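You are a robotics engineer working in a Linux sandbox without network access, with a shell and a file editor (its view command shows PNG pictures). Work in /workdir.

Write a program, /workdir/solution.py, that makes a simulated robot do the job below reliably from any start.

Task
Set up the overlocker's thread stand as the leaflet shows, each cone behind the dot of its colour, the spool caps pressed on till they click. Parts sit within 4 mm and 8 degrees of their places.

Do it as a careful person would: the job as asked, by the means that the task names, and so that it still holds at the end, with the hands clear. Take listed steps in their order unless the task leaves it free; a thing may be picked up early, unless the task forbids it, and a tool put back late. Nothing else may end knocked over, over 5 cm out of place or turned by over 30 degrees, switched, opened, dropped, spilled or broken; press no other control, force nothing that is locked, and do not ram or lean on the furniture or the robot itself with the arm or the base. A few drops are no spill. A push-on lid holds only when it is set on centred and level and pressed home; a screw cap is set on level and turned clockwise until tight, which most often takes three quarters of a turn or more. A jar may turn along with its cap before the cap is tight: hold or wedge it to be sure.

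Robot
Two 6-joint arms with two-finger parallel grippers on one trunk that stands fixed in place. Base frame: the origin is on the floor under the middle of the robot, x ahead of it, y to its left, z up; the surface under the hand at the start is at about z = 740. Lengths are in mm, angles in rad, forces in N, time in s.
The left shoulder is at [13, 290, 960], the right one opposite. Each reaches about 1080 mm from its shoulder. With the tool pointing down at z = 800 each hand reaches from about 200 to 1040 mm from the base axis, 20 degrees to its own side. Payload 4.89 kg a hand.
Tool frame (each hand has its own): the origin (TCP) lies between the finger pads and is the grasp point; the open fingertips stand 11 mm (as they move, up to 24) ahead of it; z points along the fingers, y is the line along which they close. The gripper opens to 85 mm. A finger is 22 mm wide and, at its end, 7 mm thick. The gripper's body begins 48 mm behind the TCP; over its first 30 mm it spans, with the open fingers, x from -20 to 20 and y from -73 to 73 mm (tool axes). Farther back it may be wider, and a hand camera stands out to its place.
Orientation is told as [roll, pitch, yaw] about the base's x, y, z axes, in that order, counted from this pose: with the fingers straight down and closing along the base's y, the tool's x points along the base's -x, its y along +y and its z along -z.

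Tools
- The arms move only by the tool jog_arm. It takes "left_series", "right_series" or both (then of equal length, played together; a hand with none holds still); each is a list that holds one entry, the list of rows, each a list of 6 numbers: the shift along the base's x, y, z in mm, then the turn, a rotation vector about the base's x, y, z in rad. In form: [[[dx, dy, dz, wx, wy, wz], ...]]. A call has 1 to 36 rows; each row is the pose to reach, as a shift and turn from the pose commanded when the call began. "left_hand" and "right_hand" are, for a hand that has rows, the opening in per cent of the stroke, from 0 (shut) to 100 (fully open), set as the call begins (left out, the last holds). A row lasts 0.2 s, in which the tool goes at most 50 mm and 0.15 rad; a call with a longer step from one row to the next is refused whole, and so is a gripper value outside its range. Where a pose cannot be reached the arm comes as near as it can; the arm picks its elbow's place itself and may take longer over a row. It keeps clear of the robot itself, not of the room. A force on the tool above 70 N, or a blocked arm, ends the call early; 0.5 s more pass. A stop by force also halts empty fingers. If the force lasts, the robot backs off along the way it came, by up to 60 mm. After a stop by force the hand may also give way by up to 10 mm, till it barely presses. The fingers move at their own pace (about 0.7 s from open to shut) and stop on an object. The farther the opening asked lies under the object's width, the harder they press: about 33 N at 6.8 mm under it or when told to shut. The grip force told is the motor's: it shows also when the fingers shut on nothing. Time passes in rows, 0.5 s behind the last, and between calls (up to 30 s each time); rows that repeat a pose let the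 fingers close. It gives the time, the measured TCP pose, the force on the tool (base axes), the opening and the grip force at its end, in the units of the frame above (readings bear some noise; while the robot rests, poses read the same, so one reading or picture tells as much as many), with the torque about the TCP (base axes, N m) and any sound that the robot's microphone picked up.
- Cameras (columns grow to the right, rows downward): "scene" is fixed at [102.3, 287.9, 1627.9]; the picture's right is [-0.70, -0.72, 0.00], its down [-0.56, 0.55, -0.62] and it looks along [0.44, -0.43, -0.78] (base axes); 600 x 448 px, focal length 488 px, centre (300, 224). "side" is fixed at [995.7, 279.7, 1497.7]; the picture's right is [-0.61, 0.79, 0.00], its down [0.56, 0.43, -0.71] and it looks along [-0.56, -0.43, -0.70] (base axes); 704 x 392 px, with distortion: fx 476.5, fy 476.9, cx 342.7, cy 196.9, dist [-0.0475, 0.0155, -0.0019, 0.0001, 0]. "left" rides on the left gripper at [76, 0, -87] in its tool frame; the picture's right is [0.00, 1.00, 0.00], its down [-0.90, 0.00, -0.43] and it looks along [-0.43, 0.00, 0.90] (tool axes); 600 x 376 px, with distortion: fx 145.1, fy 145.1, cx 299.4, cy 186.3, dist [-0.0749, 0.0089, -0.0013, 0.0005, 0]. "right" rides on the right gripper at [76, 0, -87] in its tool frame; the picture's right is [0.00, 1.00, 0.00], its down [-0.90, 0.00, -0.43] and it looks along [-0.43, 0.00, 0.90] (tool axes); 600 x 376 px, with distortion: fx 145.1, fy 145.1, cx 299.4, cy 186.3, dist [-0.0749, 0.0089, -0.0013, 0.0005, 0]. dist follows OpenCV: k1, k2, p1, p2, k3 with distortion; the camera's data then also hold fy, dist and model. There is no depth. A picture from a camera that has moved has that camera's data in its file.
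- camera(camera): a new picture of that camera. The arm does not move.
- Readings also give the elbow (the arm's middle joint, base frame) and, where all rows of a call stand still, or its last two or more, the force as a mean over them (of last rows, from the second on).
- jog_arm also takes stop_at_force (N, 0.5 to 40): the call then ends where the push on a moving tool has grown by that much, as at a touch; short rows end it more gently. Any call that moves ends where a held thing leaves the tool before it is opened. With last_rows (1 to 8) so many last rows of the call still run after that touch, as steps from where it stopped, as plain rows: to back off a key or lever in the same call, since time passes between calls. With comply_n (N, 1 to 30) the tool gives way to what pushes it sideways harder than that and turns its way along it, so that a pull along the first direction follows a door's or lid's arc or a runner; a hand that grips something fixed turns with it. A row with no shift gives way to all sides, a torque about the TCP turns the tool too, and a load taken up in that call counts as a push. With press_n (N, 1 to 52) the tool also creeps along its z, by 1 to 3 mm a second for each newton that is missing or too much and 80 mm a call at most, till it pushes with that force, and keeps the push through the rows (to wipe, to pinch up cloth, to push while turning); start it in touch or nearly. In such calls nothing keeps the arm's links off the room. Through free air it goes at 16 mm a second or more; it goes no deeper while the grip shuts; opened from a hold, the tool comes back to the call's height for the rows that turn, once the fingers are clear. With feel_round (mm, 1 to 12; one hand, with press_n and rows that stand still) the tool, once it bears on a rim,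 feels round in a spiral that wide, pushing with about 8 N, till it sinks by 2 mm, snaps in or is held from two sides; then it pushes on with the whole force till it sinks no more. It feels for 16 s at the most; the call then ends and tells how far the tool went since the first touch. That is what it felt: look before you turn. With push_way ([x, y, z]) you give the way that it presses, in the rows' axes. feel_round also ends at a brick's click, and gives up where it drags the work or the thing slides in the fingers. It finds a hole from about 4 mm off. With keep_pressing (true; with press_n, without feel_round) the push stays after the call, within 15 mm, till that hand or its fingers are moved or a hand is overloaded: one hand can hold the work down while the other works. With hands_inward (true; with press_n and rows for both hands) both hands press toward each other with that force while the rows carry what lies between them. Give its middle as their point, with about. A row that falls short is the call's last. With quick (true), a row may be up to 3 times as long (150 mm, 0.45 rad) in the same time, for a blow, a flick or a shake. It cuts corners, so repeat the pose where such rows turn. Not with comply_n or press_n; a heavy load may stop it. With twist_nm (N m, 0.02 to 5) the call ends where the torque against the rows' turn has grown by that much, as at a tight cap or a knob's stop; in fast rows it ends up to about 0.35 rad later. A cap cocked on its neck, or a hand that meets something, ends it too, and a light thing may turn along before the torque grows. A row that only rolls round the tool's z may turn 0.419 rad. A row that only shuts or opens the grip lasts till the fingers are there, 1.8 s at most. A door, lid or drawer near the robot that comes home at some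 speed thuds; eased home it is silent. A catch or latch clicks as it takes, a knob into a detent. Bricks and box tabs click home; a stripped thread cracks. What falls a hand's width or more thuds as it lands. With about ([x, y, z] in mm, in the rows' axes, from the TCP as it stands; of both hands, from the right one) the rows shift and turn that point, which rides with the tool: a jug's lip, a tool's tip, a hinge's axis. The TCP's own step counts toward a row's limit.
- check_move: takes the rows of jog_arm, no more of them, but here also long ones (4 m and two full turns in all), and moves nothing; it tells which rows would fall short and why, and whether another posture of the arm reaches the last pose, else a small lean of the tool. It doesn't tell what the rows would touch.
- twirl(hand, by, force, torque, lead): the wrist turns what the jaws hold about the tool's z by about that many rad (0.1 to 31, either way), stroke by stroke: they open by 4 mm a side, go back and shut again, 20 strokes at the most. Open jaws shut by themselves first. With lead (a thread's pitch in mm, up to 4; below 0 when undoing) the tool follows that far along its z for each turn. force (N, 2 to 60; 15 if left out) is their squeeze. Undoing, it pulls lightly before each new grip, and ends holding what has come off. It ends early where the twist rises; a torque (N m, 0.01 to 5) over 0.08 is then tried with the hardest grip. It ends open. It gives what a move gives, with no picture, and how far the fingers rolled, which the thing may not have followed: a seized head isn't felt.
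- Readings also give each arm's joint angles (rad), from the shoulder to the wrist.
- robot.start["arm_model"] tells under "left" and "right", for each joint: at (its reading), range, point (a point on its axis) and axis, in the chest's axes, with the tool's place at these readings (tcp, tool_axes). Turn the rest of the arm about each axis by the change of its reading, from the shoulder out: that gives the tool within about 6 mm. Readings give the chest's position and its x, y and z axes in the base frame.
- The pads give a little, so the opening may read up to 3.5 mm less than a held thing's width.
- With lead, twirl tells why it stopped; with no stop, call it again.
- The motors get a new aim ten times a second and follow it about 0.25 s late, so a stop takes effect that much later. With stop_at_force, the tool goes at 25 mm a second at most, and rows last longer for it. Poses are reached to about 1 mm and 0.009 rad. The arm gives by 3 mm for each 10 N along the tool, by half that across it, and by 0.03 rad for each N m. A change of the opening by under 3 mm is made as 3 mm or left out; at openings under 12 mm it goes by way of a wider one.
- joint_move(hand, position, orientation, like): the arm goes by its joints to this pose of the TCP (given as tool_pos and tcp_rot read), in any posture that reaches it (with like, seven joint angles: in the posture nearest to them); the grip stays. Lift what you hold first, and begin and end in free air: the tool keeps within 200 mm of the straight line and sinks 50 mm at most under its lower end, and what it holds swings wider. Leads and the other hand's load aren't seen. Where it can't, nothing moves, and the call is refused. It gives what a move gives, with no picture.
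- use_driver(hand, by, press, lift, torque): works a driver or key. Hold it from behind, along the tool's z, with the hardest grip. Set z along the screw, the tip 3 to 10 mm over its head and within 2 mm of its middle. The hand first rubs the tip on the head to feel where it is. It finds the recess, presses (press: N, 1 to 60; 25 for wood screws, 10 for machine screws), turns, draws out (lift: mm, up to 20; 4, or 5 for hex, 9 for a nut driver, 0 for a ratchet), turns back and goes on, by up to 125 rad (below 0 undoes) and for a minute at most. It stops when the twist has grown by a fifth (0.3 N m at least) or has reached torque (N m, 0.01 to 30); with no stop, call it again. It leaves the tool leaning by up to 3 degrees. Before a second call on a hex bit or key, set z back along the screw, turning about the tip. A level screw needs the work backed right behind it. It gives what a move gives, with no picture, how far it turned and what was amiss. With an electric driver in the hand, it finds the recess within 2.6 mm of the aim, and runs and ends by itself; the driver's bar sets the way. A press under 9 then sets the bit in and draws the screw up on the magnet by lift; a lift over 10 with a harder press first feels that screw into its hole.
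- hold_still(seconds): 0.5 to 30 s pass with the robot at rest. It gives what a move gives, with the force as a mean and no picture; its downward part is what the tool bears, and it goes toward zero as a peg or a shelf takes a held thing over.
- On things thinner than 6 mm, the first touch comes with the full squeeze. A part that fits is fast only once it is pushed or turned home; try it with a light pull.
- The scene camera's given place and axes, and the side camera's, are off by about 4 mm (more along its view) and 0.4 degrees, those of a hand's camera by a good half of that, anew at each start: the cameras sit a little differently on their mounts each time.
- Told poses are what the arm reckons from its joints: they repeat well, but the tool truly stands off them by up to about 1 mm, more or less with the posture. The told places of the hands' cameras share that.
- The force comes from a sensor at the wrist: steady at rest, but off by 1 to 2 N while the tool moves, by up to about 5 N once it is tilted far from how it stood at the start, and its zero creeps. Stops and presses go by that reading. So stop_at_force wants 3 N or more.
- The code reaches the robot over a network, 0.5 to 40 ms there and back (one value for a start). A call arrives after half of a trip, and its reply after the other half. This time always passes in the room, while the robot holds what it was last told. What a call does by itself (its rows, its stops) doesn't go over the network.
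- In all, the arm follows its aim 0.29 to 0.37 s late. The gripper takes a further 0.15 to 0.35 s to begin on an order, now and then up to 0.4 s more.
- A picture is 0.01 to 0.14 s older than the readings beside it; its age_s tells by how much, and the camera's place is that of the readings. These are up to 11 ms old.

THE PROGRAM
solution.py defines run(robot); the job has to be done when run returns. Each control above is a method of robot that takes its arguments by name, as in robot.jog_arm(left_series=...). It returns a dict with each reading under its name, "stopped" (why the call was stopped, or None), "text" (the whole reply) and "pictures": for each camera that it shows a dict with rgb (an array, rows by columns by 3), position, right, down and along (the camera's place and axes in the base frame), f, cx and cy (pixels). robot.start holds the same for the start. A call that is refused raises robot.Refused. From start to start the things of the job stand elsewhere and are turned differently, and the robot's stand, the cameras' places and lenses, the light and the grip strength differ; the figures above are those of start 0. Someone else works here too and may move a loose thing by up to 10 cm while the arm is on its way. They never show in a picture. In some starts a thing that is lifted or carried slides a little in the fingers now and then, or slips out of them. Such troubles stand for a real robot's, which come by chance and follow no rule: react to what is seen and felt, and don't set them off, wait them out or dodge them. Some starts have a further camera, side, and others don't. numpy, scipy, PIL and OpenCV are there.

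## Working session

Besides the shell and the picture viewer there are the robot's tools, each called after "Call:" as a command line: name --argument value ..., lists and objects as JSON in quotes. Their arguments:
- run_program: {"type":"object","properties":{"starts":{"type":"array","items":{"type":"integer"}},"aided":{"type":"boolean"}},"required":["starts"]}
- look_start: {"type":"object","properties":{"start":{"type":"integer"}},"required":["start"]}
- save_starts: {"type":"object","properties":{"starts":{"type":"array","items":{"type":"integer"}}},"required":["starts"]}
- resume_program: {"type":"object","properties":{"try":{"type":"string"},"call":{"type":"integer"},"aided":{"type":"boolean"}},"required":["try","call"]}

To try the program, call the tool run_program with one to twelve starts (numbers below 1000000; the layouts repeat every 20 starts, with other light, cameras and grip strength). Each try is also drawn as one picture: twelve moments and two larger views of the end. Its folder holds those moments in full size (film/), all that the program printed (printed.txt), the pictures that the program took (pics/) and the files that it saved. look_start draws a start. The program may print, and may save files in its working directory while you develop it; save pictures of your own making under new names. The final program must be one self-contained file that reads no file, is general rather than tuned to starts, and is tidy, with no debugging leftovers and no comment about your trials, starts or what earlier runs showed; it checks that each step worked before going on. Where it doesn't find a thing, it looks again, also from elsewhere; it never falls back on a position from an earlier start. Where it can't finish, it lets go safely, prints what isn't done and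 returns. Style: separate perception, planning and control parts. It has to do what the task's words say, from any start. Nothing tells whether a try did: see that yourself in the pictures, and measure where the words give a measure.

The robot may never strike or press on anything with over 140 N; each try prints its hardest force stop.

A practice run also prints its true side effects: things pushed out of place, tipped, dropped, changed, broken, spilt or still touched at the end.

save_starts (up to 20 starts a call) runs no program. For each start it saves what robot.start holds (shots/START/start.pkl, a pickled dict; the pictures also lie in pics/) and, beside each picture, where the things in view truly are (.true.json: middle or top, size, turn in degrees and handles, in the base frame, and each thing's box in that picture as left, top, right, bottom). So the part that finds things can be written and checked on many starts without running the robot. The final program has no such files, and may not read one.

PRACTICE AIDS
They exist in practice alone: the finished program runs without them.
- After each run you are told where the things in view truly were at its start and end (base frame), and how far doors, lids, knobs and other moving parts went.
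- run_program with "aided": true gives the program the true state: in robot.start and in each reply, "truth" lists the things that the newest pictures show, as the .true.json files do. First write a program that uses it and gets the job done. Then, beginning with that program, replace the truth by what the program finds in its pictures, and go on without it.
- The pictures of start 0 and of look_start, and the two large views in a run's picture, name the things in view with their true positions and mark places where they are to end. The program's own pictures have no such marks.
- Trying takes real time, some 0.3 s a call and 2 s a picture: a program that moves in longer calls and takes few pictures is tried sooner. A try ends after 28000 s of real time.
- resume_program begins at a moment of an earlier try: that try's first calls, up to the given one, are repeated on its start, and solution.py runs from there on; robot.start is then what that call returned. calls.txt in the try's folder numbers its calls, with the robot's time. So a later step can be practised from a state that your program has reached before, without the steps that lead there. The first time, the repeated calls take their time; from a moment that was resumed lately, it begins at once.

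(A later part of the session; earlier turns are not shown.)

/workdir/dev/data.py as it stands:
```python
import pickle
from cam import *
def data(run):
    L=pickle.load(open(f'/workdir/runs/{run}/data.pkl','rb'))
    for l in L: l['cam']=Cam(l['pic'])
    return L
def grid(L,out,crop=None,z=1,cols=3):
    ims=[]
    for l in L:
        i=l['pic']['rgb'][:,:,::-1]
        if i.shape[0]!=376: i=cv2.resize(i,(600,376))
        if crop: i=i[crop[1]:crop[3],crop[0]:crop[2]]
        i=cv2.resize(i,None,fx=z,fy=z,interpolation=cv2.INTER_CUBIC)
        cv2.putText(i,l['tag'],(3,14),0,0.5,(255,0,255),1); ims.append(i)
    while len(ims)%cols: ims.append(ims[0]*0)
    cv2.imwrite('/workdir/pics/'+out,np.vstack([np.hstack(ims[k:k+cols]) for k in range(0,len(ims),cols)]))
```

Call:
run_program --starts '[21,3,4,5,6,7,8,9,10,11,12,39]' --aided true

```text
start 21: the program ran to its end; ended at 454 s after 353 calls; force stops 0; side effects: none; picture: runs/009_start21/film.png
truly, at the start (base frame, mm): thread stand base middle [445.0, -90.0, 761.0], turned -90.0 degrees; spindle middle [495.0, 275.0, 797.0], turned -90.0 degrees; cone holder middle [284.0, -304.0, 762.0], turned 150.0 degrees; overlocker cone middle [295.0, 120.0, 782.0], turned -90.0 degrees; spindle middle [495.0, 230.0, 797.0], turned -90.0 degrees; cone holder middle [236.0, -397.0, 762.0], turned 150.0 degrees; overlocker cone middle [385.0, 200.0, 782.0], turned -90.0 degrees; spindle middle [495.0, 185.0, 797.0], turned -90.0 degrees; cone holder middle [396.0, -389.0, 762.0], turned -1.0 degrees; overlocker cone middle [395.0, 110.0, 782.0], turned -90.0 degrees; spindle middle [495.0, 140.0, 797.0], turned -90.0 degrees; cone holder middle [526.0, -466.0, 762.0], turned 31.0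 degrees; overlocker cone middle [295.0, 210.0, 782.0], turned -90.0 degrees; square mast middle [495.0, 95.0, 824.0], turned -90.0 degrees; thread guide middle [301.0, -90.0, 759.0], turned -90.0 degrees; spool cap middle [450.0, -290.0, 760.0], turned -90.0 degrees
truly, at the end (base frame, mm): thread stand base middle [445.0, -90.0, 761.0], turned -90.0 degrees; spindle middle [473.0, -150.0, 778.0], turned -4.0 degrees; cone holder middle [437.0, 6.0, 786.0], turned -149.0 degrees; overlocker cone middle [437.0, 6.0, 810.0], turned -86.0 degrees; spindle middle [436.0, -122.0, 803.0], turned -79.0 degrees; cone holder middle [437.0, -57.0, 786.0], turned -128.0 degrees; overlocker cone middle [436.0, -57.0, 810.0], turned -90.0 degrees; spindle middle [437.0, -57.0, 803.0], turned -90.0 degrees; cone holder middle [436.0, -122.0, 786.0], turned 2.0 degrees; overlocker cone middle [437.0, -122.0, 810.0], turned -90.0 degrees; spindle middle [437.0, 6.0, 803.0], turned -90.0 degrees; cone holder middle [436.0, -185.0, 786.0], turned 22.0 degrees; overlocker cone middle [436.0, -186.0, 810.0], turned -90.0 degrees; square mast middle [481.0, -90.0, 830.0], turned -90.0 degrees; thread guide middle [461.0, -90.0, 899.0], turned -90.0 degrees; spool cap middle [450.0, -290.0, 760.0], turned -90.0 degrees
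!! 42.4 left [ 437. -186.  993.] [ 439.9 -168.9  992.4] ['heard: thud', 'stopped in row 6 (left hand): the held thing left the tool; the commanded pose is now the measured one']
LOST 42.4 spindle from [495. 275. 830.] at [ 439.9 -168.9  992.4]
   [([450.0, -149.0, 778.0], 90), ([495.0, 230.0, 797.0], 0), ([495.0, 185.0, 797.0], 0), ([495.0, 140.0, 797.0], 0)]
taps cone holder 14 12.9
taps cone holder 10 -0.3
SLID 402.9 up overlocker cone [ 0.5 -0.1  3.8] tilt 0 yaw -87.0 gap 39.8

start 3: the program ran to its end; ended at 330 s after 280 calls; force stops 0; side effects: none; picture: runs/009_start3/film.png
truly, at the start (base frame, mm): thread stand base middle [495.0, -40.0, 761.0], turned -90.0 degrees; spindle middle [545.0, 325.0, 797.0], turned -90.0 degrees; cone holder middle [290.0, -307.0, 762.0], turned -179.0 degrees; overlocker cone middle [345.0, 170.0, 782.0], turned -90.0 degrees; spindle middle [545.0, 280.0, 797.0], turned -90.0 degrees; cone holder middle [549.0, -389.0, 762.0], turned -147.0 degrees; overlocker cone middle [470.0, 249.0, 782.0], turned -5.0 degrees; spindle middle [545.0, 235.0, 797.0], turned -90.0 degrees; cone holder middle [368.0, -247.0, 762.0], turned -12.0 degrees; overlocker cone middle [445.0, 160.0, 782.0], turned -90.0 degrees; spindle middle [545.0, 190.0, 797.0], turned -90.0 degrees; cone holder middle [396.0, -399.0, 762.0], turned -123.0 degrees; overlocker cone middle [330.0, 243.0, 782.0], turned 18.0 degrees; square mast middle [545.0, 145.0, 824.0], turned -90.0 degrees; thread guide middle [364.0, 19.0, 759.0], turned -90.0 degrees; spool cap middle [500.0, -240.0, 760.0], turned -90.0 degrees
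truly, at the end (base frame, mm): thread stand base middle [495.0, -40.0, 761.0], turned -90.0 degrees; spindle middle [487.0, -136.0, 803.0], turned -90.0 degrees; cone holder middle [487.0, 56.0, 786.0], turned -115.0 degrees; overlocker cone middle [487.0, 56.0, 810.0], turned -87.0 degrees; spindle middle [487.0, -72.0, 803.0], turned -78.0 degrees; cone holder middle [487.0, -8.0, 786.0], turned -148.0 degrees; overlocker cone middle [486.0, -8.0, 810.0], turned -5.0 degrees; spindle middle [487.0, -8.0, 803.0], turned -90.0 degrees; cone holder middle [487.0, -71.0, 786.0], turned -12.0 degrees; overlocker cone middle [487.0, -72.0, 810.0], turned -90.0 degrees; spindle middle [487.0, 56.0, 803.0], turned -90.0 degrees; cone holder middle [487.0, -136.0, 786.0], turned -122.0 degrees; overlocker cone middle [487.0, -137.0, 810.0], turned 18.0 degrees; square mast middle [531.0, -40.0, 830.0], turned -90.0 degrees; thread guide middle [511.0, -40.0, 899.0], turned -90.0 degrees; spool cap middle [500.0, -240.0, 760.0], turned -90.0 degrees
SLID 281.9 mid overlocker cone [ 0.3 -0.1  4.7] tilt 0 yaw -87.0 gap 39.1

start 4: the program ran to its end; ended at 323 s after 280 calls; force stops 0; side effects: none; picture: runs/009_start4/film.png
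truly, at the start (base frame, mm): thread stand base middle [495.0, -40.0, 761.0], turned -90.0 degrees; spindle middle [545.0, 325.0, 797.0], turned -90.0 degrees; cone holder middle [279.0, -253.0, 761.0], turned -57.0 degrees; overlocker cone middle [345.0, 170.0, 782.0], turned -90.0 degrees; spindle middle [545.0, 280.0, 797.0], turned -90.0 degrees; cone holder middle [376.0, -328.0, 762.0], turned -38.0 degrees; overlocker cone middle [464.0, 250.0, 782.0], turned 115.0 degrees; spindle middle [545.0, 235.0, 797.0], turned -90.0 degrees; cone holder middle [377.0, -254.0, 762.0], turned 159.0 degrees; overlocker cone middle [445.0, 160.0, 782.0], turned -90.0 degrees; spindle middle [545.0, 190.0, 797.0], turned -90.0 degrees; cone holder middle [485.0, -380.0, 762.0], turned -125.0 degrees; overlocker cone middle [330.0, 252.0, 782.0], turned -169.0 degrees; square mast middle [545.0, 145.0, 824.0], turned -90.0 degrees; thread guide middle [383.0, -33.0, 759.0], turned -98.0 degrees; spool cap middle [500.0, -240.0, 760.0], turned -90.0 degrees
truly, at the end (base frame, mm): thread stand base middle [495.0, -40.0, 761.0], turned -90.0 degrees; spindle middle [487.0, -136.0, 803.0], turned -90.0 degrees; cone holder middle [487.0, 56.0, 786.0], turned -67.0 degrees; overlocker cone middle [487.0, 56.0, 810.0], turned -90.0 degrees; spindle middle [487.0, -72.0, 803.0], turned -90.0 degrees; cone holder middle [487.0, -8.0, 786.0], turned -38.0 degrees; overlocker cone middle [487.0, -8.0, 810.0], turned 115.0 degrees; spindle middle [487.0, -8.0, 803.0], turned -90.0 degrees; cone holder middle [487.0, -71.0, 786.0], turned 158.0 degrees; overlocker cone middle [487.0, -72.0, 810.0], turned -90.0 degrees; spindle middle [487.0, 56.0, 803.0], turned -90.0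 degrees; cone holder middle [487.0, -136.0, 786.0], turned -125.0 degrees; overlocker cone middle [487.0, -136.0, 810.0], turned -166.0 degrees; square mast middle [531.0, -40.0, 830.0], turned -90.0 degrees; thread guide middle [511.0, -40.0, 899.0], turned -90.0 degrees; spool cap middle [500.0, -240.0, 760.0], turned -90.0 degrees

start 5: the program ran to its end; ended at 336 s after 274 calls; force stops 0; side effects: none; picture: runs/009_start5/film.png
truly, at the start (base frame, mm): thread stand base middle [545.0, -40.0, 761.0], turned -90.0 degrees; spindle middle [595.0, 325.0, 797.0], turned -90.0 degrees; cone holder middle [327.0, -301.0, 760.0], turned 73.0 degrees; overlocker cone middle [395.0, 170.0, 782.0], turned -90.0 degrees; spindle middle [595.0, 280.0, 797.0], turned -90.0 degrees; cone holder middle [606.0, -390.0, 762.0], turned 78.0 degrees; overlocker cone middle [482.0, 236.0, 782.0], turned 127.0 degrees; spindle middle [595.0, 235.0, 797.0], turned -90.0 degrees; cone holder middle [369.0, -386.0, 762.0], turned -26.0 degrees; overlocker cone middle [506.0, 145.0, 782.0], turned 43.0 degrees; spindle middle [595.0, 190.0, 797.0], turned -90.0 degrees; cone holder middle [497.0, -361.0, 762.0], turned 121.0 degrees; overlocker cone middle [395.0, 260.0, 782.0], turned -90.0 degrees; square mast middle [595.0, 145.0, 824.0], turned -90.0 degrees; thread guide middle [401.0, -40.0, 759.0], turned -90.0 degrees; spool cap middle [550.0, -240.0, 760.0], turned -90.0 degrees
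truly, at the end (base frame, mm): thread stand base middle [545.0, -40.0, 761.0], turned -90.0 degrees; spindle middle [537.0, -136.0, 803.0], turned -90.0 degrees; cone holder middle [537.0, 56.0, 786.0], turned 67.0 degrees; overlocker cone middle [538.0, 56.0, 810.0], turned -90.0 degrees; spindle middle [537.0, -72.0, 803.0], turned -104.0 degrees; cone holder middle [537.0, -8.0, 786.0], turned 78.0 degrees; overlocker cone middle [538.0, -8.0, 810.0], turned 128.0 degrees; spindle middle [537.0, -8.0, 803.0], turned -90.0 degrees; cone holder middle [371.0, -391.0, 762.0], turned -22.0 degrees; overlocker cone middle [537.0, -72.0, 806.0], turned 44.0 degrees; spindle middle [537.0, 56.0, 803.0], turned -90.0 degrees; cone holder middle [538.0, -136.0, 786.0], turned 120.0 degrees; overlocker cone middle [537.0, -136.0, 810.0], turned -90.0 degrees; square mast middle [581.0, -40.0, 830.0], turned -90.0 degrees; thread guide middle [562.0, -40.0, 899.0], turned -90.0 degrees; spool cap middle [550.0, -240.0, 760.0], turned -90.0 degrees
SLID 122.1 lift cone holder [-0.4  0.1 -3. ] tilt 0 yaw 67.0 gap 20.4
LOST 173.8 cone holder from [ 369. -386.  780.] at [ 369. -386.  815.]
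   [([537.0, 56.0, 786.0], 0), ([537.0, -8.0, 786.0], 0), ([371.0, -391.0, 762.0], 0), ([497.0, -361.0, 762.0], 0)]
SLID 239.1 up overlocker cone [1.4 0.1 2.1] tilt 0 yaw 43.0 gap 38.8
SLID 323.1 up thread guide [ 1.  -0.   7.1] tilt 0 yaw -90.0 gap 22.0

start 6: the program ran to its end; ended at 355 s after 280 calls; force stops 0; side effects: none; picture: runs/009_start6/film.png
truly, at the start (base frame, mm): thread stand base middle [745.0, 10.0, 761.0], turned -90.0 degrees; spindle middle [795.0, 375.0, 797.0], turned -90.0 degrees; cone holder middle [626.0, -205.0, 762.0], turned 141.0 degrees; overlocker cone middle [595.0, 220.0, 782.0], turned -90.0 degrees; spindle middle [795.0, 330.0, 797.0], turned -90.0 degrees; cone holder middle [606.0, -333.0, 762.0], turned -158.0 degrees; overlocker cone middle [705.0, 290.0, 782.0], turned 46.0 degrees; spindle middle [795.0, 285.0, 797.0], turned -90.0 degrees; cone holder middle [759.0, -356.0, 762.0], turned 139.0 degrees; overlocker cone middle [695.0, 210.0, 782.0], turned -90.0 degrees; spindle middle [795.0, 240.0, 797.0], turned -90.0 degrees; cone holder middle [524.0, -265.0, 759.0], turned 61.0 degrees; overlocker cone middle [595.0, 310.0, 782.0], turned -90.0 degrees; square mast middle [795.0, 195.0, 824.0], turned -90.0 degrees; thread guide middle [601.0, 10.0, 759.0], turned -90.0 degrees; spool cap middle [750.0, -190.0, 760.0], turned -90.0 degrees
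truly, at the end (base frame, mm): thread stand base middle [745.0, 10.0, 761.0], turned -90.0 degrees; spindle middle [737.0, -86.0, 803.0], turned -90.0 degrees; cone holder middle [737.0, 106.0, 786.0], turned 141.0 degrees; overlocker cone middle [737.0, 105.0, 810.0], turned -90.0 degrees; spindle middle [737.0, -22.0, 803.0], turned -90.0 degrees; cone holder middle [737.0, 42.0, 786.0], turned -158.0 degrees; overlocker cone middle [737.0, 41.0, 810.0], turned 45.0 degrees; spindle middle [737.0, 42.0, 803.0], turned -90.0 degrees; cone holder middle [737.0, -22.0, 786.0], turned 139.0 degrees; overlocker cone middle [737.0, -22.0, 810.0], turned -90.0 degrees; spindle middle [737.0, 106.0, 803.0], turned -90.0 degrees; cone holder middle [737.0, -86.0, 786.0], turned 67.0 degrees; overlocker cone middle [737.0, -87.0, 810.0], turned -90.0 degrees; square mast middle [781.0, 10.0, 830.0], turned -90.0 degrees; thread guide middle [762.0, 10.0, 899.0], turned -90.0 degrees; spool cap middle [750.0, -190.0, 760.0], turned -90.0 degrees
SLID 199.1 lift cone holder [-0.   0.6 -3. ] tilt 0 yaw 66.0 gap 20.4

start 7: the program ran to its end; ended at 333 s after 274 calls; force stops 0; side effects: none; picture: runs/009_start7/film.png
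truly, at the start (base frame, mm): thread stand base middle [645.0, 10.0, 761.0], turned -90.0 degrees; spindle middle [695.0, 375.0, 797.0], turned -90.0 degrees; cone holder middle [558.0, -246.0, 762.0], turned 10.0 degrees; overlocker cone middle [495.0, 220.0, 782.0], turned -90.0 degrees; spindle middle [695.0, 330.0, 797.0], turned -90.0 degrees; cone holder middle [474.0, -257.0, 762.0], turned 100.0 degrees; overlocker cone middle [585.0, 300.0, 782.0], turned -90.0 degrees; spindle middle [695.0, 285.0, 797.0], turned -90.0 degrees; cone holder middle [738.0, -359.0, 762.0], turned -94.0 degrees; overlocker cone middle [595.0, 210.0, 782.0], turned -90.0 degrees; spindle middle [695.0, 240.0, 797.0], turned -90.0 degrees; cone holder middle [546.0, -367.0, 762.0], turned 169.0 degrees; overlocker cone middle [498.0, 324.0, 782.0], turned 8.0 degrees; square mast middle [695.0, 195.0, 824.0], turned -90.0 degrees; thread guide middle [501.0, 10.0, 759.0], turned -90.0 degrees; spool cap middle [650.0, -190.0, 760.0], turned -90.0 degrees
truly, at the end (base frame, mm): thread stand base middle [645.0, 10.0, 761.0], turned -90.0 degrees; spindle middle [637.0, -86.0, 803.0], turned -90.0 degrees; cone holder middle [637.0, 106.0, 786.0], turned 10.0 degrees; overlocker cone middle [550.0, 262.0, 769.0], turned 74.0 degrees; spindle middle [637.0, -22.0, 803.0], turned -67.0 degrees; cone holder middle [637.0, 42.0, 786.0], turned 101.0 degrees; overlocker cone middle [637.0, 42.0, 810.0], turned -90.0 degrees; spindle middle [637.0, 42.0, 803.0], turned -90.0 degrees; cone holder middle [637.0, -21.0, 786.0], turned -94.0 degrees; overlocker cone middle [606.0, 207.0, 782.0], turned -82.0 degrees; spindle middle [637.0, 106.0, 803.0], turned -68.0 degrees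; overlocker cone middle [637.0, -86.0, 810.0], turned 9.0 degrees; square mast middle [681.0, 10.0, 830.0], turned -90.0 degrees; thread guide middle [662.0, 10.0, 899.0], turned -90.0 degrees; spool cap middle [650.0, -190.0, 760.0], turned -90.0 degrees; spool cap middle [650.0, -250.0, 760.0], turned -90.0 degrees
SLID 199.5 there cone holder [ 0.2 -0.  -2.9] tilt 0 yaw 157.0 gap 20.3
!! 246.9 left [595. 210. 840.] [594.5 209.5 840.3] ['stopped in row 4 (left hand): the held thing left the tool; the commanded pose is now the measured one']
SLID 246.9 lift overlocker cone [ 0.4  0.5 35.3] tilt 0 yaw -90.0 gap 27.6
LOST 248.6 overlocker cone from [595. 210. 805.] at [595. 210. 968.]
   [([495.0, 220.0, 782.0], 0), ([585.0, 300.0, 782.0], 0), ([595.0, 210.0, 782.0], 0), ([637.0, -86.0, 810.0], 0)]
!! 284.4 left [495. 220. 968.] [494.8 220.3 967.6] ['heard: thud', 'stopped in row 5 (left hand): the held thing left the tool; the commanded pose is now the measured one']
LOST 284.4 overlocker cone from [495. 220. 805.] at [494.8 220.3 967.6]
   [([550.0, 262.0, 769.0], 94), ([637.0, 42.0, 810.0], 0), ([606.0, 207.0, 782.0], 0), ([637.0, -86.0, 810.0], 0)]
MOVED thread guide [501.0, 10.0, 759.0] [503.0, -46.0, 759.0] -91.0 0
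SLID 317.9 lift thread guide [-6.9 -0.5  0. ] tilt 0 yaw -92.0 gap 22.0

start 8: the program ran to its end; ended at 354 s after 290 calls; force stops 0; side effects: none; picture: runs/009_start8/film.png
truly, at the start (base frame, mm): thread stand base middle [495.0, -90.0, 761.0], turned -90.0 degrees; spindle middle [545.0, 275.0, 797.0], turned -90.0 degrees; cone holder middle [390.0, -449.0, 762.0], turned -28.0 degrees; overlocker cone middle [345.0, 120.0, 782.0], turned -90.0 degrees; spindle middle [545.0, 230.0, 797.0], turned -90.0 degrees; cone holder middle [292.0, -421.0, 762.0], turned -67.0 degrees; overlocker cone middle [452.0, 207.0, 782.0], turned -157.0 degrees; spindle middle [545.0, 185.0, 797.0], turned -90.0 degrees; cone holder middle [375.0, -302.0, 762.0], turned 20.0 degrees; overlocker cone middle [429.0, 94.0, 782.0], turned 167.0 degrees; spindle middle [545.0, 140.0, 797.0], turned -90.0 degrees; cone holder middle [465.0, -418.0, 762.0], turned 70.0 degrees; overlocker cone middle [345.0, 210.0, 782.0], turned -90.0 degrees; square mast middle [545.0, 95.0, 824.0], turned -90.0 degrees; thread guide middle [369.0, -64.0, 759.0], turned -81.0 degrees; spool cap middle [500.0, -290.0, 760.0], turned -90.0 degrees
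truly, at the end (base frame, mm): thread stand base middle [495.0, -90.0, 761.0], turned -90.0 degrees; spindle middle [487.0, -186.0, 803.0], turned -90.0 degrees; cone holder middle [487.0, 6.0, 786.0], turned -25.0 degrees; overlocker cone middle [488.0, 6.0, 810.0], turned -90.0 degrees; spindle middle [487.0, -122.0, 803.0], turned -90.0 degrees; cone holder middle [487.0, -58.0, 786.0], turned 23.0 degrees; overlocker cone middle [488.0, -58.0, 810.0], turned -157.0 degrees; spindle middle [487.0, -58.0, 803.0], turned -90.0 degrees; cone holder middle [487.0, -122.0, 786.0], turned 22.0 degrees; overlocker cone middle [488.0, -122.0, 810.0], turned 167.0 degrees; spindle middle [487.0, 6.0, 803.0], turned -90.0 degrees; cone holder middle [487.0, -186.0, 786.0], turned 69.0 degrees; overlocker cone middle [487.0, -187.0, 810.0], turned -90.0 degrees; square mast middle [531.0, -90.0, 830.0], turned -90.0 degrees; thread guide middle [512.0, -90.0, 899.0], turned -90.0 degrees; spool cap middle [500.0, -290.0, 760.0], turned -90.0 degrees
taps spindle 3 0.3

start 9: the program ran to its end; ended at 348 s after 280 calls; force stops 0; side effects: none; picture: runs/009_start9/film.png
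truly, at the start (base frame, mm): thread stand base middle [444.0, 52.0, 761.0], turned -90.0 degrees; spindle middle [492.0, 418.0, 797.0], turned -90.0 degrees; cone holder middle [274.0, -314.0, 762.0], turned 141.0 degrees; overlocker cone middle [287.0, 280.0, 782.0], turned -59.0 degrees; spindle middle [492.0, 373.0, 797.0], turned -90.0 degrees; cone holder middle [353.0, -317.0, 762.0], turned -20.0 degrees; overlocker cone middle [418.0, 343.0, 782.0], turned 99.0 degrees; spindle middle [493.0, 328.0, 797.0], turned -90.0 degrees; cone holder middle [439.0, -296.0, 762.0], turned 135.0 degrees; overlocker cone middle [393.0, 252.0, 782.0], turned -90.0 degrees; spindle middle [493.0, 283.0, 797.0], turned -90.0 degrees; cone holder middle [528.0, -309.0, 762.0], turned 141.0 degrees; overlocker cone middle [293.0, 352.0, 782.0], turned -90.0 degrees; square mast middle [493.0, 238.0, 824.0], turned -90.0 degrees; thread guide middle [300.0, 52.0, 759.0], turned -90.0 degrees; spool cap middle [450.0, -147.0, 760.0], turned -90.0 degrees
truly, at the end (base frame, mm): thread stand base middle [444.0, 52.0, 761.0], turned -90.0 degrees; spindle middle [436.0, -44.0, 803.0], turned -90.0 degrees; cone holder middle [436.0, 148.0, 786.0], turned -156.0 degrees; overlocker cone middle [437.0, 148.0, 810.0], turned -117.0 degrees; spindle middle [436.0, 20.0, 803.0], turned -90.0 degrees; cone holder middle [436.0, 84.0, 786.0], turned -21.0 degrees; overlocker cone middle [436.0, 84.0, 810.0], turned 100.0 degrees; spindle middle [436.0, 84.0, 803.0], turned -90.0 degrees; cone holder middle [436.0, 20.0, 786.0], turned 135.0 degrees; overlocker cone middle [436.0, 20.0, 810.0], turned -90.0 degrees; spindle middle [436.0, 149.0, 803.0], turned -90.0 degrees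; cone holder middle [436.0, -44.0, 786.0], turned 141.0 degrees; overlocker cone middle [436.0, -43.0, 810.0], turned -164.0 degrees; square mast middle [480.0, 52.0, 830.0], turned -90.0 degrees; thread guide middle [460.0, 52.0, 899.0], turned -90.0 degrees; spool cap middle [450.0, -147.0, 760.0], turned -90.0 degrees

start 10: the program ran to its end; ended at 326 s after 280 calls; force stops 0; side effects: none; picture: runs/009_start10/film.png
truly, at the start (base frame, mm): thread stand base middle [445.0, 10.0, 761.0], turned -90.0 degrees; spindle middle [495.0, 375.0, 797.0], turned -90.0 degrees; cone holder middle [388.0, -209.0, 762.0], turned 135.0 degrees; overlocker cone middle [295.0, 220.0, 782.0], turned -90.0 degrees; spindle middle [495.0, 330.0, 797.0], turned -90.0 degrees; cone holder middle [346.0, -368.0, 762.0], turned 54.0 degrees; overlocker cone middle [368.0, 300.0, 782.0], turned -165.0 degrees; spindle middle [495.0, 285.0, 797.0], turned -90.0 degrees; cone holder middle [544.0, -354.0, 762.0], turned -9.0 degrees; overlocker cone middle [395.0, 210.0, 782.0], turned -90.0 degrees; spindle middle [495.0, 240.0, 797.0], turned -90.0 degrees; cone holder middle [433.0, -329.0, 762.0], turned -116.0 degrees; overlocker cone middle [295.0, 310.0, 782.0], turned -90.0 degrees; square mast middle [495.0, 195.0, 824.0], turned -90.0 degrees; thread guide middle [303.0, 52.0, 759.0], turned -85.0 degrees; spool cap middle [450.0, -190.0, 760.0], turned -90.0 degrees
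truly, at the end (base frame, mm): thread stand base middle [445.0, 10.0, 761.0], turned -90.0 degrees; spindle middle [437.0, -86.0, 803.0], turned -90.0 degrees; cone holder middle [437.0, 106.0, 786.0], turned 135.0 degrees; overlocker cone middle [437.0, 106.0, 810.0], turned -90.0 degrees; spindle middle [437.0, -22.0, 803.0], turned -90.0 degrees; cone holder middle [437.0, 42.0, 786.0], turned 55.0 degrees; overlocker cone middle [437.0, 41.0, 810.0], turned -165.0 degrees; spindle middle [437.0, 42.0, 803.0], turned -90.0 degrees; cone holder middle [437.0, -22.0, 786.0], turned -9.0 degrees; overlocker cone middle [437.0, -23.0, 810.0], turned -90.0 degrees; spindle middle [437.0, 106.0, 803.0], turned -90.0 degrees; cone holder middle [437.0, -86.0, 786.0], turned -115.0 degrees; overlocker cone middle [437.0, -87.0, 810.0], turned -155.0 degrees; square mast middle [481.0, 10.0, 830.0], turned -90.0 degrees; thread guide middle [462.0, 10.0, 899.0], turned -90.0 degrees; spool cap middle [450.0, -190.0, 760.0], turned -90.0 degrees

start 11: the program ran to its end; ended at 335 s after 280 calls; force stops 0; side effects: none; picture: runs/009_start11/film.png
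truly, at the start (base frame, mm): thread stand base middle [545.0, -40.0, 761.0], turned -90.0 degrees; spindle middle [595.0, 325.0, 797.0], turned -90.0 degrees; cone holder middle [413.0, -278.0, 762.0], turned 174.0 degrees; overlocker cone middle [395.0, 170.0, 782.0], turned -90.0 degrees; spindle middle [595.0, 280.0, 797.0], turned -90.0 degrees; cone holder middle [402.0, -345.0, 762.0], turned -176.0 degrees; overlocker cone middle [485.0, 250.0, 782.0], turned -90.0 degrees; spindle middle [595.0, 235.0, 797.0], turned -90.0 degrees; cone holder middle [673.0, -272.0, 758.0], turned 89.0 degrees; overlocker cone middle [495.0, 160.0, 782.0], turned -90.0 degrees; spindle middle [595.0, 190.0, 797.0], turned -90.0 degrees; cone holder middle [464.0, -391.0, 762.0], turned 80.0 degrees; overlocker cone middle [395.0, 260.0, 782.0], turned -90.0 degrees; square mast middle [595.0, 145.0, 824.0], turned -90.0 degrees; thread guide middle [401.0, -40.0, 759.0], turned -90.0 degrees; spool cap middle [536.0, -252.0, 760.0], turned -101.0 degrees
truly, at the end (base frame, mm): thread stand base middle [545.0, -40.0, 761.0], turned -90.0 degrees; spindle middle [537.0, -136.0, 803.0], turned -90.0 degrees; cone holder middle [537.0, 56.0, 786.0], turned 174.0 degrees; overlocker cone middle [538.0, 56.0, 810.0], turned -90.0 degrees; spindle middle [537.0, -72.0, 803.0], turned -90.0 degrees; cone holder middle [537.0, -8.0, 786.0], turned -175.0 degrees; overlocker cone middle [537.0, -8.0, 810.0], turned -90.0 degrees; spindle middle [537.0, -8.0, 803.0], turned -73.0 degrees; cone holder middle [537.0, -72.0, 786.0], turned 89.0 degrees; overlocker cone middle [537.0, -73.0, 810.0], turned -89.0 degrees; spindle middle [537.0, 56.0, 803.0], turned -90.0 degrees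; cone holder middle [537.0, -136.0, 786.0], turned 80.0 degrees; overlocker cone middle [537.0, -136.0, 810.0], turned -88.0 degrees; square mast middle [581.0, -40.0, 830.0], turned -90.0 degrees; thread guide middle [562.0, -40.0, 899.0], turned -90.0 degrees; spool cap middle [536.0, -252.0, 760.0], turned -101.0 degrees
SLID 165.3 lift cone holder [-1.   1.6 -1.5] tilt 2 yaw 89.0 gap 21.9
SLID 221.0 there overlocker cone [0.2 0.7 4.6] tilt 0 yaw -88.0 gap 39.6

start 12: the program ran to its end; ended at 334 s after 272 calls; force stops 1, the hardest at 70 N; side effects: none; picture: runs/009_start12/film.png
truly, at the start (base frame, mm): thread stand base middle [495.0, -90.0, 761.0], turned -90.0 degrees; spindle middle [545.0, 275.0, 797.0], turned -90.0 degrees; cone holder middle [408.0, -440.0, 762.0], turned 138.0 degrees; overlocker cone middle [345.0, 120.0, 782.0], turned -90.0 degrees; spindle middle [545.0, 230.0, 797.0], turned -90.0 degrees; cone holder middle [335.0, -457.0, 762.0], turned -15.0 degrees; overlocker cone middle [435.0, 200.0, 782.0], turned -90.0 degrees; spindle middle [545.0, 185.0, 797.0], turned -90.0 degrees; cone holder middle [425.0, -290.0, 762.0], turned -90.0 degrees; overlocker cone middle [445.0, 110.0, 782.0], turned -90.0 degrees; spindle middle [545.0, 140.0, 797.0], turned -90.0 degrees; cone holder middle [584.0, -465.0, 762.0], turned 65.0 degrees; overlocker cone middle [345.0, 210.0, 782.0], turned -90.0 degrees; square mast middle [545.0, 95.0, 824.0], turned -90.0 degrees; thread guide middle [353.0, -60.0, 759.0], turned -118.0 degrees; spool cap middle [500.0, -290.0, 760.0], turned -90.0 degrees
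truly, at the end (base frame, mm): thread stand base middle [495.0, -90.0, 761.0], turned -90.0 degrees; spindle middle [487.0, -186.0, 803.0], turned -90.0 degrees; cone holder middle [487.0, 6.0, 786.0], turned 138.0 degrees; overlocker cone middle [487.0, 6.0, 810.0], turned -90.0 degrees; spindle middle [487.0, -122.0, 803.0], turned -90.0 degrees; cone holder middle [487.0, -58.0, 786.0], turned -16.0 degrees; overlocker cone middle [487.0, -58.0, 810.0], turned -90.0 degrees; spindle middle [487.0, -58.0, 803.0], turned -90.0 degrees; cone holder middle [327.0, -290.0, 762.0], turned -93.0 degrees; overlocker cone middle [487.0, -122.0, 806.0], turned -90.0 degrees; spindle middle [487.0, 6.0, 803.0], turned -90.0 degrees; cone holder middle [486.0, -186.0, 786.0], turned 66.0 degrees; overlocker cone middle [487.0, -186.0, 810.0], turned -90.0 degrees; square mast middle [531.0, -90.0, 830.0], turned -90.0 degrees; thread guide middle [511.0, -90.0, 899.0], turned -90.0 degrees; spool cap middle [500.0, -290.0, 760.0], turned -90.0 degrees
MOVED cone holder [425.0, -290.0, 762.0] [370.0, -290.0, 762.0] -89.0 0
!! 169.2 right [ 370. -290.  780.] [ 368.4 -290.4  791.4] ['stops so far: 1, the hardest at 70 N', 'stopped in row 3 (right hand): the force on the tool passed its limit at 70 N (the readings are from after t
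MISSED cone holder {'name': 'cone holder', 'centre': [370.0, -290.0, 762.0], 'size': [44.0, 44.0, 26.0], 'yaw': -89.0, 'tilt': 0, 'foot_top_z': [749.0, 775.0]}

start 39: the program ran to its end; ended at 342 s after 270 calls; force stops 0; side effects: none; picture: runs/009_start39/film.png
truly, at the start (base frame, mm): thread stand base middle [795.0, -40.0, 761.0], turned -90.0 degrees; spindle middle [845.0, 325.0, 797.0], turned -90.0 degrees; cone holder middle [804.0, -386.0, 762.0], turned -74.0 degrees; overlocker cone middle [645.0, 170.0, 782.0], turned -90.0 degrees; spindle middle [845.0, 280.0, 797.0], turned -90.0 degrees; cone holder middle [591.0, -383.0, 762.0], turned -167.0 degrees; overlocker cone middle [719.0, 245.0, 782.0], turned -22.0 degrees; spindle middle [845.0, 235.0, 797.0], turned -90.0 degrees; cone holder middle [574.0, -312.0, 759.0], turned -44.0 degrees; overlocker cone middle [745.0, 160.0, 782.0], turned -90.0 degrees; spindle middle [845.0, 190.0, 797.0], turned -90.0 degrees; cone holder middle [692.0, -341.0, 762.0], turned -164.0 degrees; overlocker cone middle [642.0, 274.0, 782.0], turned 173.0 degrees; square mast middle [845.0, 145.0, 824.0], turned -90.0 degrees; thread guide middle [651.0, -40.0, 759.0], turned -90.0 degrees; spool cap middle [800.0, -240.0, 760.0], turned -90.0 degrees
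truly, at the end (base frame, mm): thread stand base middle [795.0, -40.0, 761.0], turned -90.0 degrees; spindle middle [787.0, -136.0, 803.0], turned -90.0 degrees; cone holder middle [863.0, -419.0, 762.0], turned -77.0 degrees; overlocker cone middle [787.0, 56.0, 806.0], turned -90.0 degrees; spindle middle [787.0, -72.0, 803.0], turned -90.0 degrees; cone holder middle [787.0, -8.0, 786.0], turned -166.0 degrees; overlocker cone middle [787.0, -8.0, 810.0], turned -22.0 degrees; spindle middle [787.0, -8.0, 803.0], turned -90.0 degrees; cone holder middle [787.0, -72.0, 786.0], turned -41.0 degrees; overlocker cone middle [787.0, -72.0, 810.0], turned -90.0 degrees; spindle middle [787.0, 56.0, 803.0], turned -90.0 degrees; cone holder middle [787.0, -136.0, 786.0], turned -163.0 degrees; overlocker cone middle [787.0, -136.0, 810.0], turned 173.0 degrees; square mast middle [831.0, -40.0, 830.0], turned -90.0 degrees; thread guide middle [812.0, -40.0, 899.0], turned -90.0 degrees; spool cap middle [800.0, -240.0, 760.0], turned -90.0 degrees
MISSED cone holder {'name': 'cone holder', 'centre': [804.0, -386.0, 762.0], 'size': [44.0, 44.0, 26.0], 'yaw': -74.0, 'tilt': 0, 'foot_top_z': [749.0, 775.0]}
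SLID 164.3 lift cone holder [ 0.2  0.3 -2.4] tilt 0 yaw -42.0 gap 21.9
!! 331.4 left [831. -40. 947.] [828.6 -39.2 946.1] []
!! 332.3 left [831. -40. 944.] [828.6 -39.2 946.2] ['left hand out of reach, approached as far as the arm can: row 1 (row 1: joint 3 at its end (1 is at the shoulder); short by 5.0 mm and 0.017 rad)']
!! 338.0 left [830.6 -40.2 960.4] [830.4 -39.6 948.1] ['left hand out of reach, approached as far as the arm can: row 2 (row 2: joint 3 at its end (1 is at the shoulder); short by 12.0 mm and 0.0 rad)']
```

```bash
cd /workdir
cd dev; python3 -c "
from data import *
for run,name,t0,t1 in [('009_start39','cone holder',105,135),('009_start12','cone holder',155,180),('009_start7','thread guide',300,320)]:
    print(run)
    for l in data(run):
        if t0<l['clock']<t1: print(l['clock'],l['tag'],l['pose'][0],[(t['centre']) for t in l['truth'] if t['name']==name])
"; cd ..; grep -B6 -A3 'left the tool' runs/009_start21/log.txt runs/009_start7/log.txt -h | cut -c1-170; awk '$1>168 && $1<176' runs/009_start5/log.txt | cut -c1-170; grep "^{" runs/009_start3/log.txt | cut -c1-600
```

```text
009_start39
105.9 gripped spindle [845.3 189.9 830. ] [[804.0, -386.0, 762.0], [591.0, -383.0, 762.0], [574.0, -312.0, 759.0], [692.0, -341.0, 762.0]]
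107.4 lifted spindle [845.2 190.2 864.5] [[804.0, -386.0, 762.0], [591.0, -383.0, 762.0], [574.0, -312.0, 759.0], [692.0, -341.0, 762.0]]
113.4 hover spindle [787.3  55.8 865.5] [[804.0, -386.0, 762.0], [591.0, -383.0, 762.0], [574.0, -312.0, 759.0], [692.0, -341.0, 762.0]]
119.1 placed spindle [787.2  55.7 880.7] [[804.0, -386.0, 762.0], [591.0, -383.0, 762.0], [574.0, -312.0, 759.0], [692.0, -341.0, 762.0]]
126.5 over cone holder [ 804.1 -385.8  834.9] [[804.0, -386.0, 762.0], [591.0, -383.0, 762.0], [574.0, -312.0, 759.0], [692.0, -341.0, 762.0]]
127.8 at cone holder [ 804.3 -385.7  780.1] [[863.0, -419.0, 762.0], [591.0, -383.0, 762.0], [574.0, -312.0, 759.0], [692.0, -341.0, 762.0]]
132.5 missed [ 803.8 -386.8  880.1] [[863.0, -419.0, 762.0], [591.0, -383.0, 762.0], [574.0, -312.0, 759.0], [692.0, -341.0, 762.0]]
009_start12
163.1 placed cone holder [487.2 -58.  896. ] [[487.0, 6.0, 786.0], [487.0, -57.0, 786.0], [425.0, -290.0, 762.0], [584.0, -465.0, 762.0]]
166.4 over cone holder [ 424.4 -289.9  835.3] [[487.0, 6.0, 786.0], [487.0, -57.0, 786.0], [370.0, -290.0, 762.0], [584.0, -465.0, 762.0]]
167.7 over cone holder [ 369.7 -289.6  834.9] [[487.0, 6.0, 786.0], [487.0, -57.0, 786.0], [336.0, -290.0, 762.0], [584.0, -465.0, 762.0]]
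169.2 at cone holder [ 368.4 -290.4  791.4] [[487.0, 6.0, 786.0], [487.0, -57.0, 786.0], [346.0, -290.0, 762.0], [584.0, -465.0, 762.0]]
174.1 missed [ 369.1 -289.9  881. ] [[487.0, 6.0, 786.0], [487.0, -57.0, 786.0], [327.0, -290.0, 762.0], [584.0, -465.0, 762.0]]
177.4 over cone holder [ 583.4 -464.7  835.6] [[487.0, 6.0, 786.0], [487.0, -57.0, 786.0], [327.0, -290.0, 762.0], [584.0, -465.0, 762.0]]
178.8 at cone holder [ 583.  -464.4  780.9] [[487.0, 6.0, 786.0], [487.0, -57.0, 786.0], [327.0, -290.0, 762.0], [584.0, -465.0, 762.0]]
009_start7
303.0 hover square mast [680.2   9.6 921. ] [[501.0, 10.0, 759.0]]
308.7 placed square mast [681.    9.4 936.2] [[501.0, 10.0, 759.0]]
311.5 over thread guide [519.4   9.7 830.5] [[503.0, -46.0, 759.0]]
312.8 over thread guide [521.6 -47.  830.9] [[503.0, -53.0, 759.0]]
314.1 at thread guide [522.  -46.5 776.3] [[503.0, -53.0, 759.0]]
316.4 gripped thread guide [522.  -46.5 776.4] [[503.0, -53.0, 759.0]]
317.9 lifted thread guide [521.6 -46.5 811.1] [[502.0, -53.0, 794.0]]
37.1 l [495. 275. 865.] [494.8, 274.7, 865.2] [0.001, 0.004, -1.574] F [-0.2, -0.2, -0.9] gap 10.1 27.8 []
inhand lift spindle [0.2 0.2 0.2] 0 -90.0
38.8 l [495. 275. 993.] [495.0, 274.6, 992.8] [0.001, 0.004, -1.574] F [0.1, 0.6, -0.6] gap 10.1 27.9 []
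inhand up spindle [ 0.3 -0.  -0.2] 0 -90.0
40.8 l [466.   44.5 993. ] [466.1, 43.7, 992.7] [0.001, 0.002, -1.574] F [0.9, 0.6, -0.9] gap 10.1 27.8 []
inhand mid spindle [ 0.2 -0.1 -0.3] 0 -90.0
42.4 l [ 437. -186.  993.] [439.9, -168.9, 992.4] [0.0, 0.011, -1.574] F [0.4, 0.1, 0.4] gap 0.0 21.5 ['heard: thud', 'stopped in row 6 (left hand): the held thing left t
43.6 l [ 439.9 -168.9  992.4] [439.8, -168.5, 992.5] [0.0, 0.007, -1.574] F [-0.3, -0.4, -0.3] gap 26.1 0.0 []
47.2 l [ 439.9 -168.9  960. ] [439.5, -168.9, 960.3] [0.0, 0.007, -1.574] F [0.5, 0.3, -0.6] gap 26.1 0.0 []
50.9 l [495. 230. 885.] [494.5, 230.6, 885.4] [0.0, 0.0, -1.574] F [-0.6, 0.4, -0.6] gap 26.1 0.1 []
--
235.8 l [637.  -86.  828.7] [637.2, -86.9, 832.9] [0.0, 0.002, -1.572] F [0.2, -0.6, 1.3] gap 39.5 39.2 ["stopped in row 17 (left hand): the force on the tool changed by 
237.1 l [637.  -86.  832.9] [637.1, -86.9, 832.9] [0.0, 0.002, -1.572] F [0.0, -0.8, 0.9] gap 64.4 0.0 []
238.3 l [637. -86. 896.] [637.1, -86.6, 896.0] [0.0, 0.002, -1.572] F [-0.8, 0.9, -1.0] gap 64.4 0.1 []
241.7 l [595. 210. 860.] [594.6, 209.4, 859.8] [0.0, 0.002, -1.572] F [0.1, -0.2, 0.2] gap 64.4 0.0 []
243.0 l [595. 210. 805.] [594.9, 209.2, 805.1] [0.0, 0.002, -1.572] F [-0.1, -0.6, 1.6] gap 64.4 0.2 []
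245.2 l [595. 210. 805.] [595.0, 209.2, 805.2] [0.0, 0.002, -1.572] F [0.4, -0.5, 1.4] gap 40.1 38.9 []
246.9 l [595. 210. 840.] [594.5, 209.5, 840.3] [0.0, 0.002, -1.572] F [0.0, 0.1, 0.1] gap 27.6 1.7 ['stopped in row 4 (left hand): the held thing left the tool; the comma
inhand lift overlocker cone [ 0.4  0.5 35.3] 0 -90.0
248.6 l [595. 210. 968.] [594.5, 209.8, 967.6] [0.0, 0.002, -1.572] F [0.2, -0.4, -0.7] gap 0.0 31.4 []
250.3 l [595. 210. 968.] [594.5, 209.9, 967.7] [0.0, 0.002, -1.572] F [0.0, -0.4, -1.2] gap 64.4 0.1 []
--
275.6 l [637.  42. 896.] [637.0, 41.5, 895.6] [0.002, 0.002, -1.572] F [0.0, 0.1, 0.0] gap 64.0 0.0 []
278.6 l [495. 220. 860.] [494.6, 220.4, 860.1] [0.0, 0.002, -1.572] F [-0.4, -0.6, 0.5] gap 64.0 0.2 []
279.9 l [495. 220. 805.] [494.5, 220.4, 804.9] [0.0, 0.002, -1.572] F [0.1, -0.1, 0.1] gap 64.0 0.1 []
281.4 l [495. 220. 805.] [494.6, 220.4, 805.0] [0.002, 0.002, -1.572] F [0.1, 0.3, 0.6] gap 40.1 38.8 []
283.0 l [495. 220. 840.] [494.8, 220.2, 840.4] [0.002, 0.002, -1.572] F [-0.2, -0.5, -0.5] gap 40.1 39.0 []
inhand lift overlocker cone [-0.2  0.2 -0.6] 0 -90.0
284.4 l [495. 220. 968.] [494.8, 220.3, 967.6] [0.004, 0.002, -1.573] F [-0.4, 0.3, -0.5] gap 0.0 31.4 ['heard: thud', 'stopped in row 5 (left hand): the held thing left 
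286.1 l [494.8 220.3 967.6] [494.7, 220.2, 967.8] [0.002, 0.002, -1.573] F [-0.2, 0.1, -0.6] gap 64.0 0.1 []
289.8 l [494.8 220.3 960. ] [494.6, 220.2, 959.9] [0.002, 0.002, -1.573] F [0.0, 0.1, 0.7] gap 64.0 0.1 []
292.8 l [695. 195. 940.] [694.6, 194.5, 940.0] [0.002, 0.002, -1.573] F [-0.9, 0.9, -0.6] gap 26.0 0.1 []
172.3 r [ 369. -386.  780.] [368.5, -386.1, 782.2] [-0.002, 0.004, 1.571] F [-0.6, 1.5, 7.2] gap 27.2 12.3 []
173.8 r [ 369. -386.  815.] [368.1, -386.1, 814.9] [-0.002, 0.004, 1.571] F [-1.8, 0.5, -0.6] gap 0.0 19.7 []
175.5 r [ 369. -386.  815.] [368.2, -386.1, 814.9] [-0.002, 0.004, 1.571] F [-1.7, 0.9, -0.6] gap 46.3 0.1 []
{'stopped': None, 'text': 'every row is in reach', 'every row is in reach': '', 'truth': [{'name': 'thread stand base', 'centre': [495.0, -40.0, 761.0], 'size': [270.0, 104.0, 24.0], 'yaw': -90.0, 'tilt': 0, 'foot_top_z': [749.0, 773.0]}, {'name': 'spindle', 'centre': [545.0, 325.0, 797.0], 'size': [10.0, 10.0, 96.0], 'yaw': -90.0, 'tilt': 0, 'foot_top_z': [749.0, 845.0]}, {'name': 'cone holder', 'centre': [290.0, -307.0, 762.0], 'size': [44.0, 44.0, 26.0], 'yaw': -179.0, 'tilt': 0, 'foot_top_z': [749.0, 775.0]}, {'name': 'overlocker cone', 'centre': [345.0, 170.0, 782.0], 'size': [45.0, 45.0,
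{'stopped': None, 'text': 'right hand would fall short: row 1 (row 1: joint 3 at its end (1 is at the shoulder); short by 1029.0 mm and 0.0 rad; no clear posture reaches the last pose from here)', 'right hand would fall short': 'row 1 (row 1: joint 3 at its end (1 is at the shoulder); short by 1029.0 mm and 0.0 rad; no clear posture reaches the last pose from here)', 'truth': [{'name': 'thread stand base', 'centre': [495.0, -40.0, 761.0], 'size': [270.0, 104.0, 24.0], 'yaw': -90.0, 'tilt': 0, 'foot_top_z': [749.0, 773.0]}, {'name': 'spindle', 'centre': [545.0, 325.0, 797.0], 'size': [10.0, 10.
{'stopped': None, 'text': "right hand would fall short: row 1 (row 1: the arm would meet the robot's body; short by 166.0 mm and 0.0 rad; no clear posture reaches the last pose from here)", 'right hand would fall short': "row 1 (row 1: the arm would meet the robot's body; short by 166.0 mm and 0.0 rad; no clear posture reaches the last pose from here)", 'truth': [{'name': 'thread stand base', 'centre': [495.0, -40.0, 761.0], 'size': [270.0, 104.0, 24.0], 'yaw': -90.0, 'tilt': 0, 'foot_top_z': [749.0, 773.0]}, {'name': 'spindle', 'centre': [545.0, 325.0, 797.0], 'size': [10.0, 10.0, 96.0], 'yaw
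```

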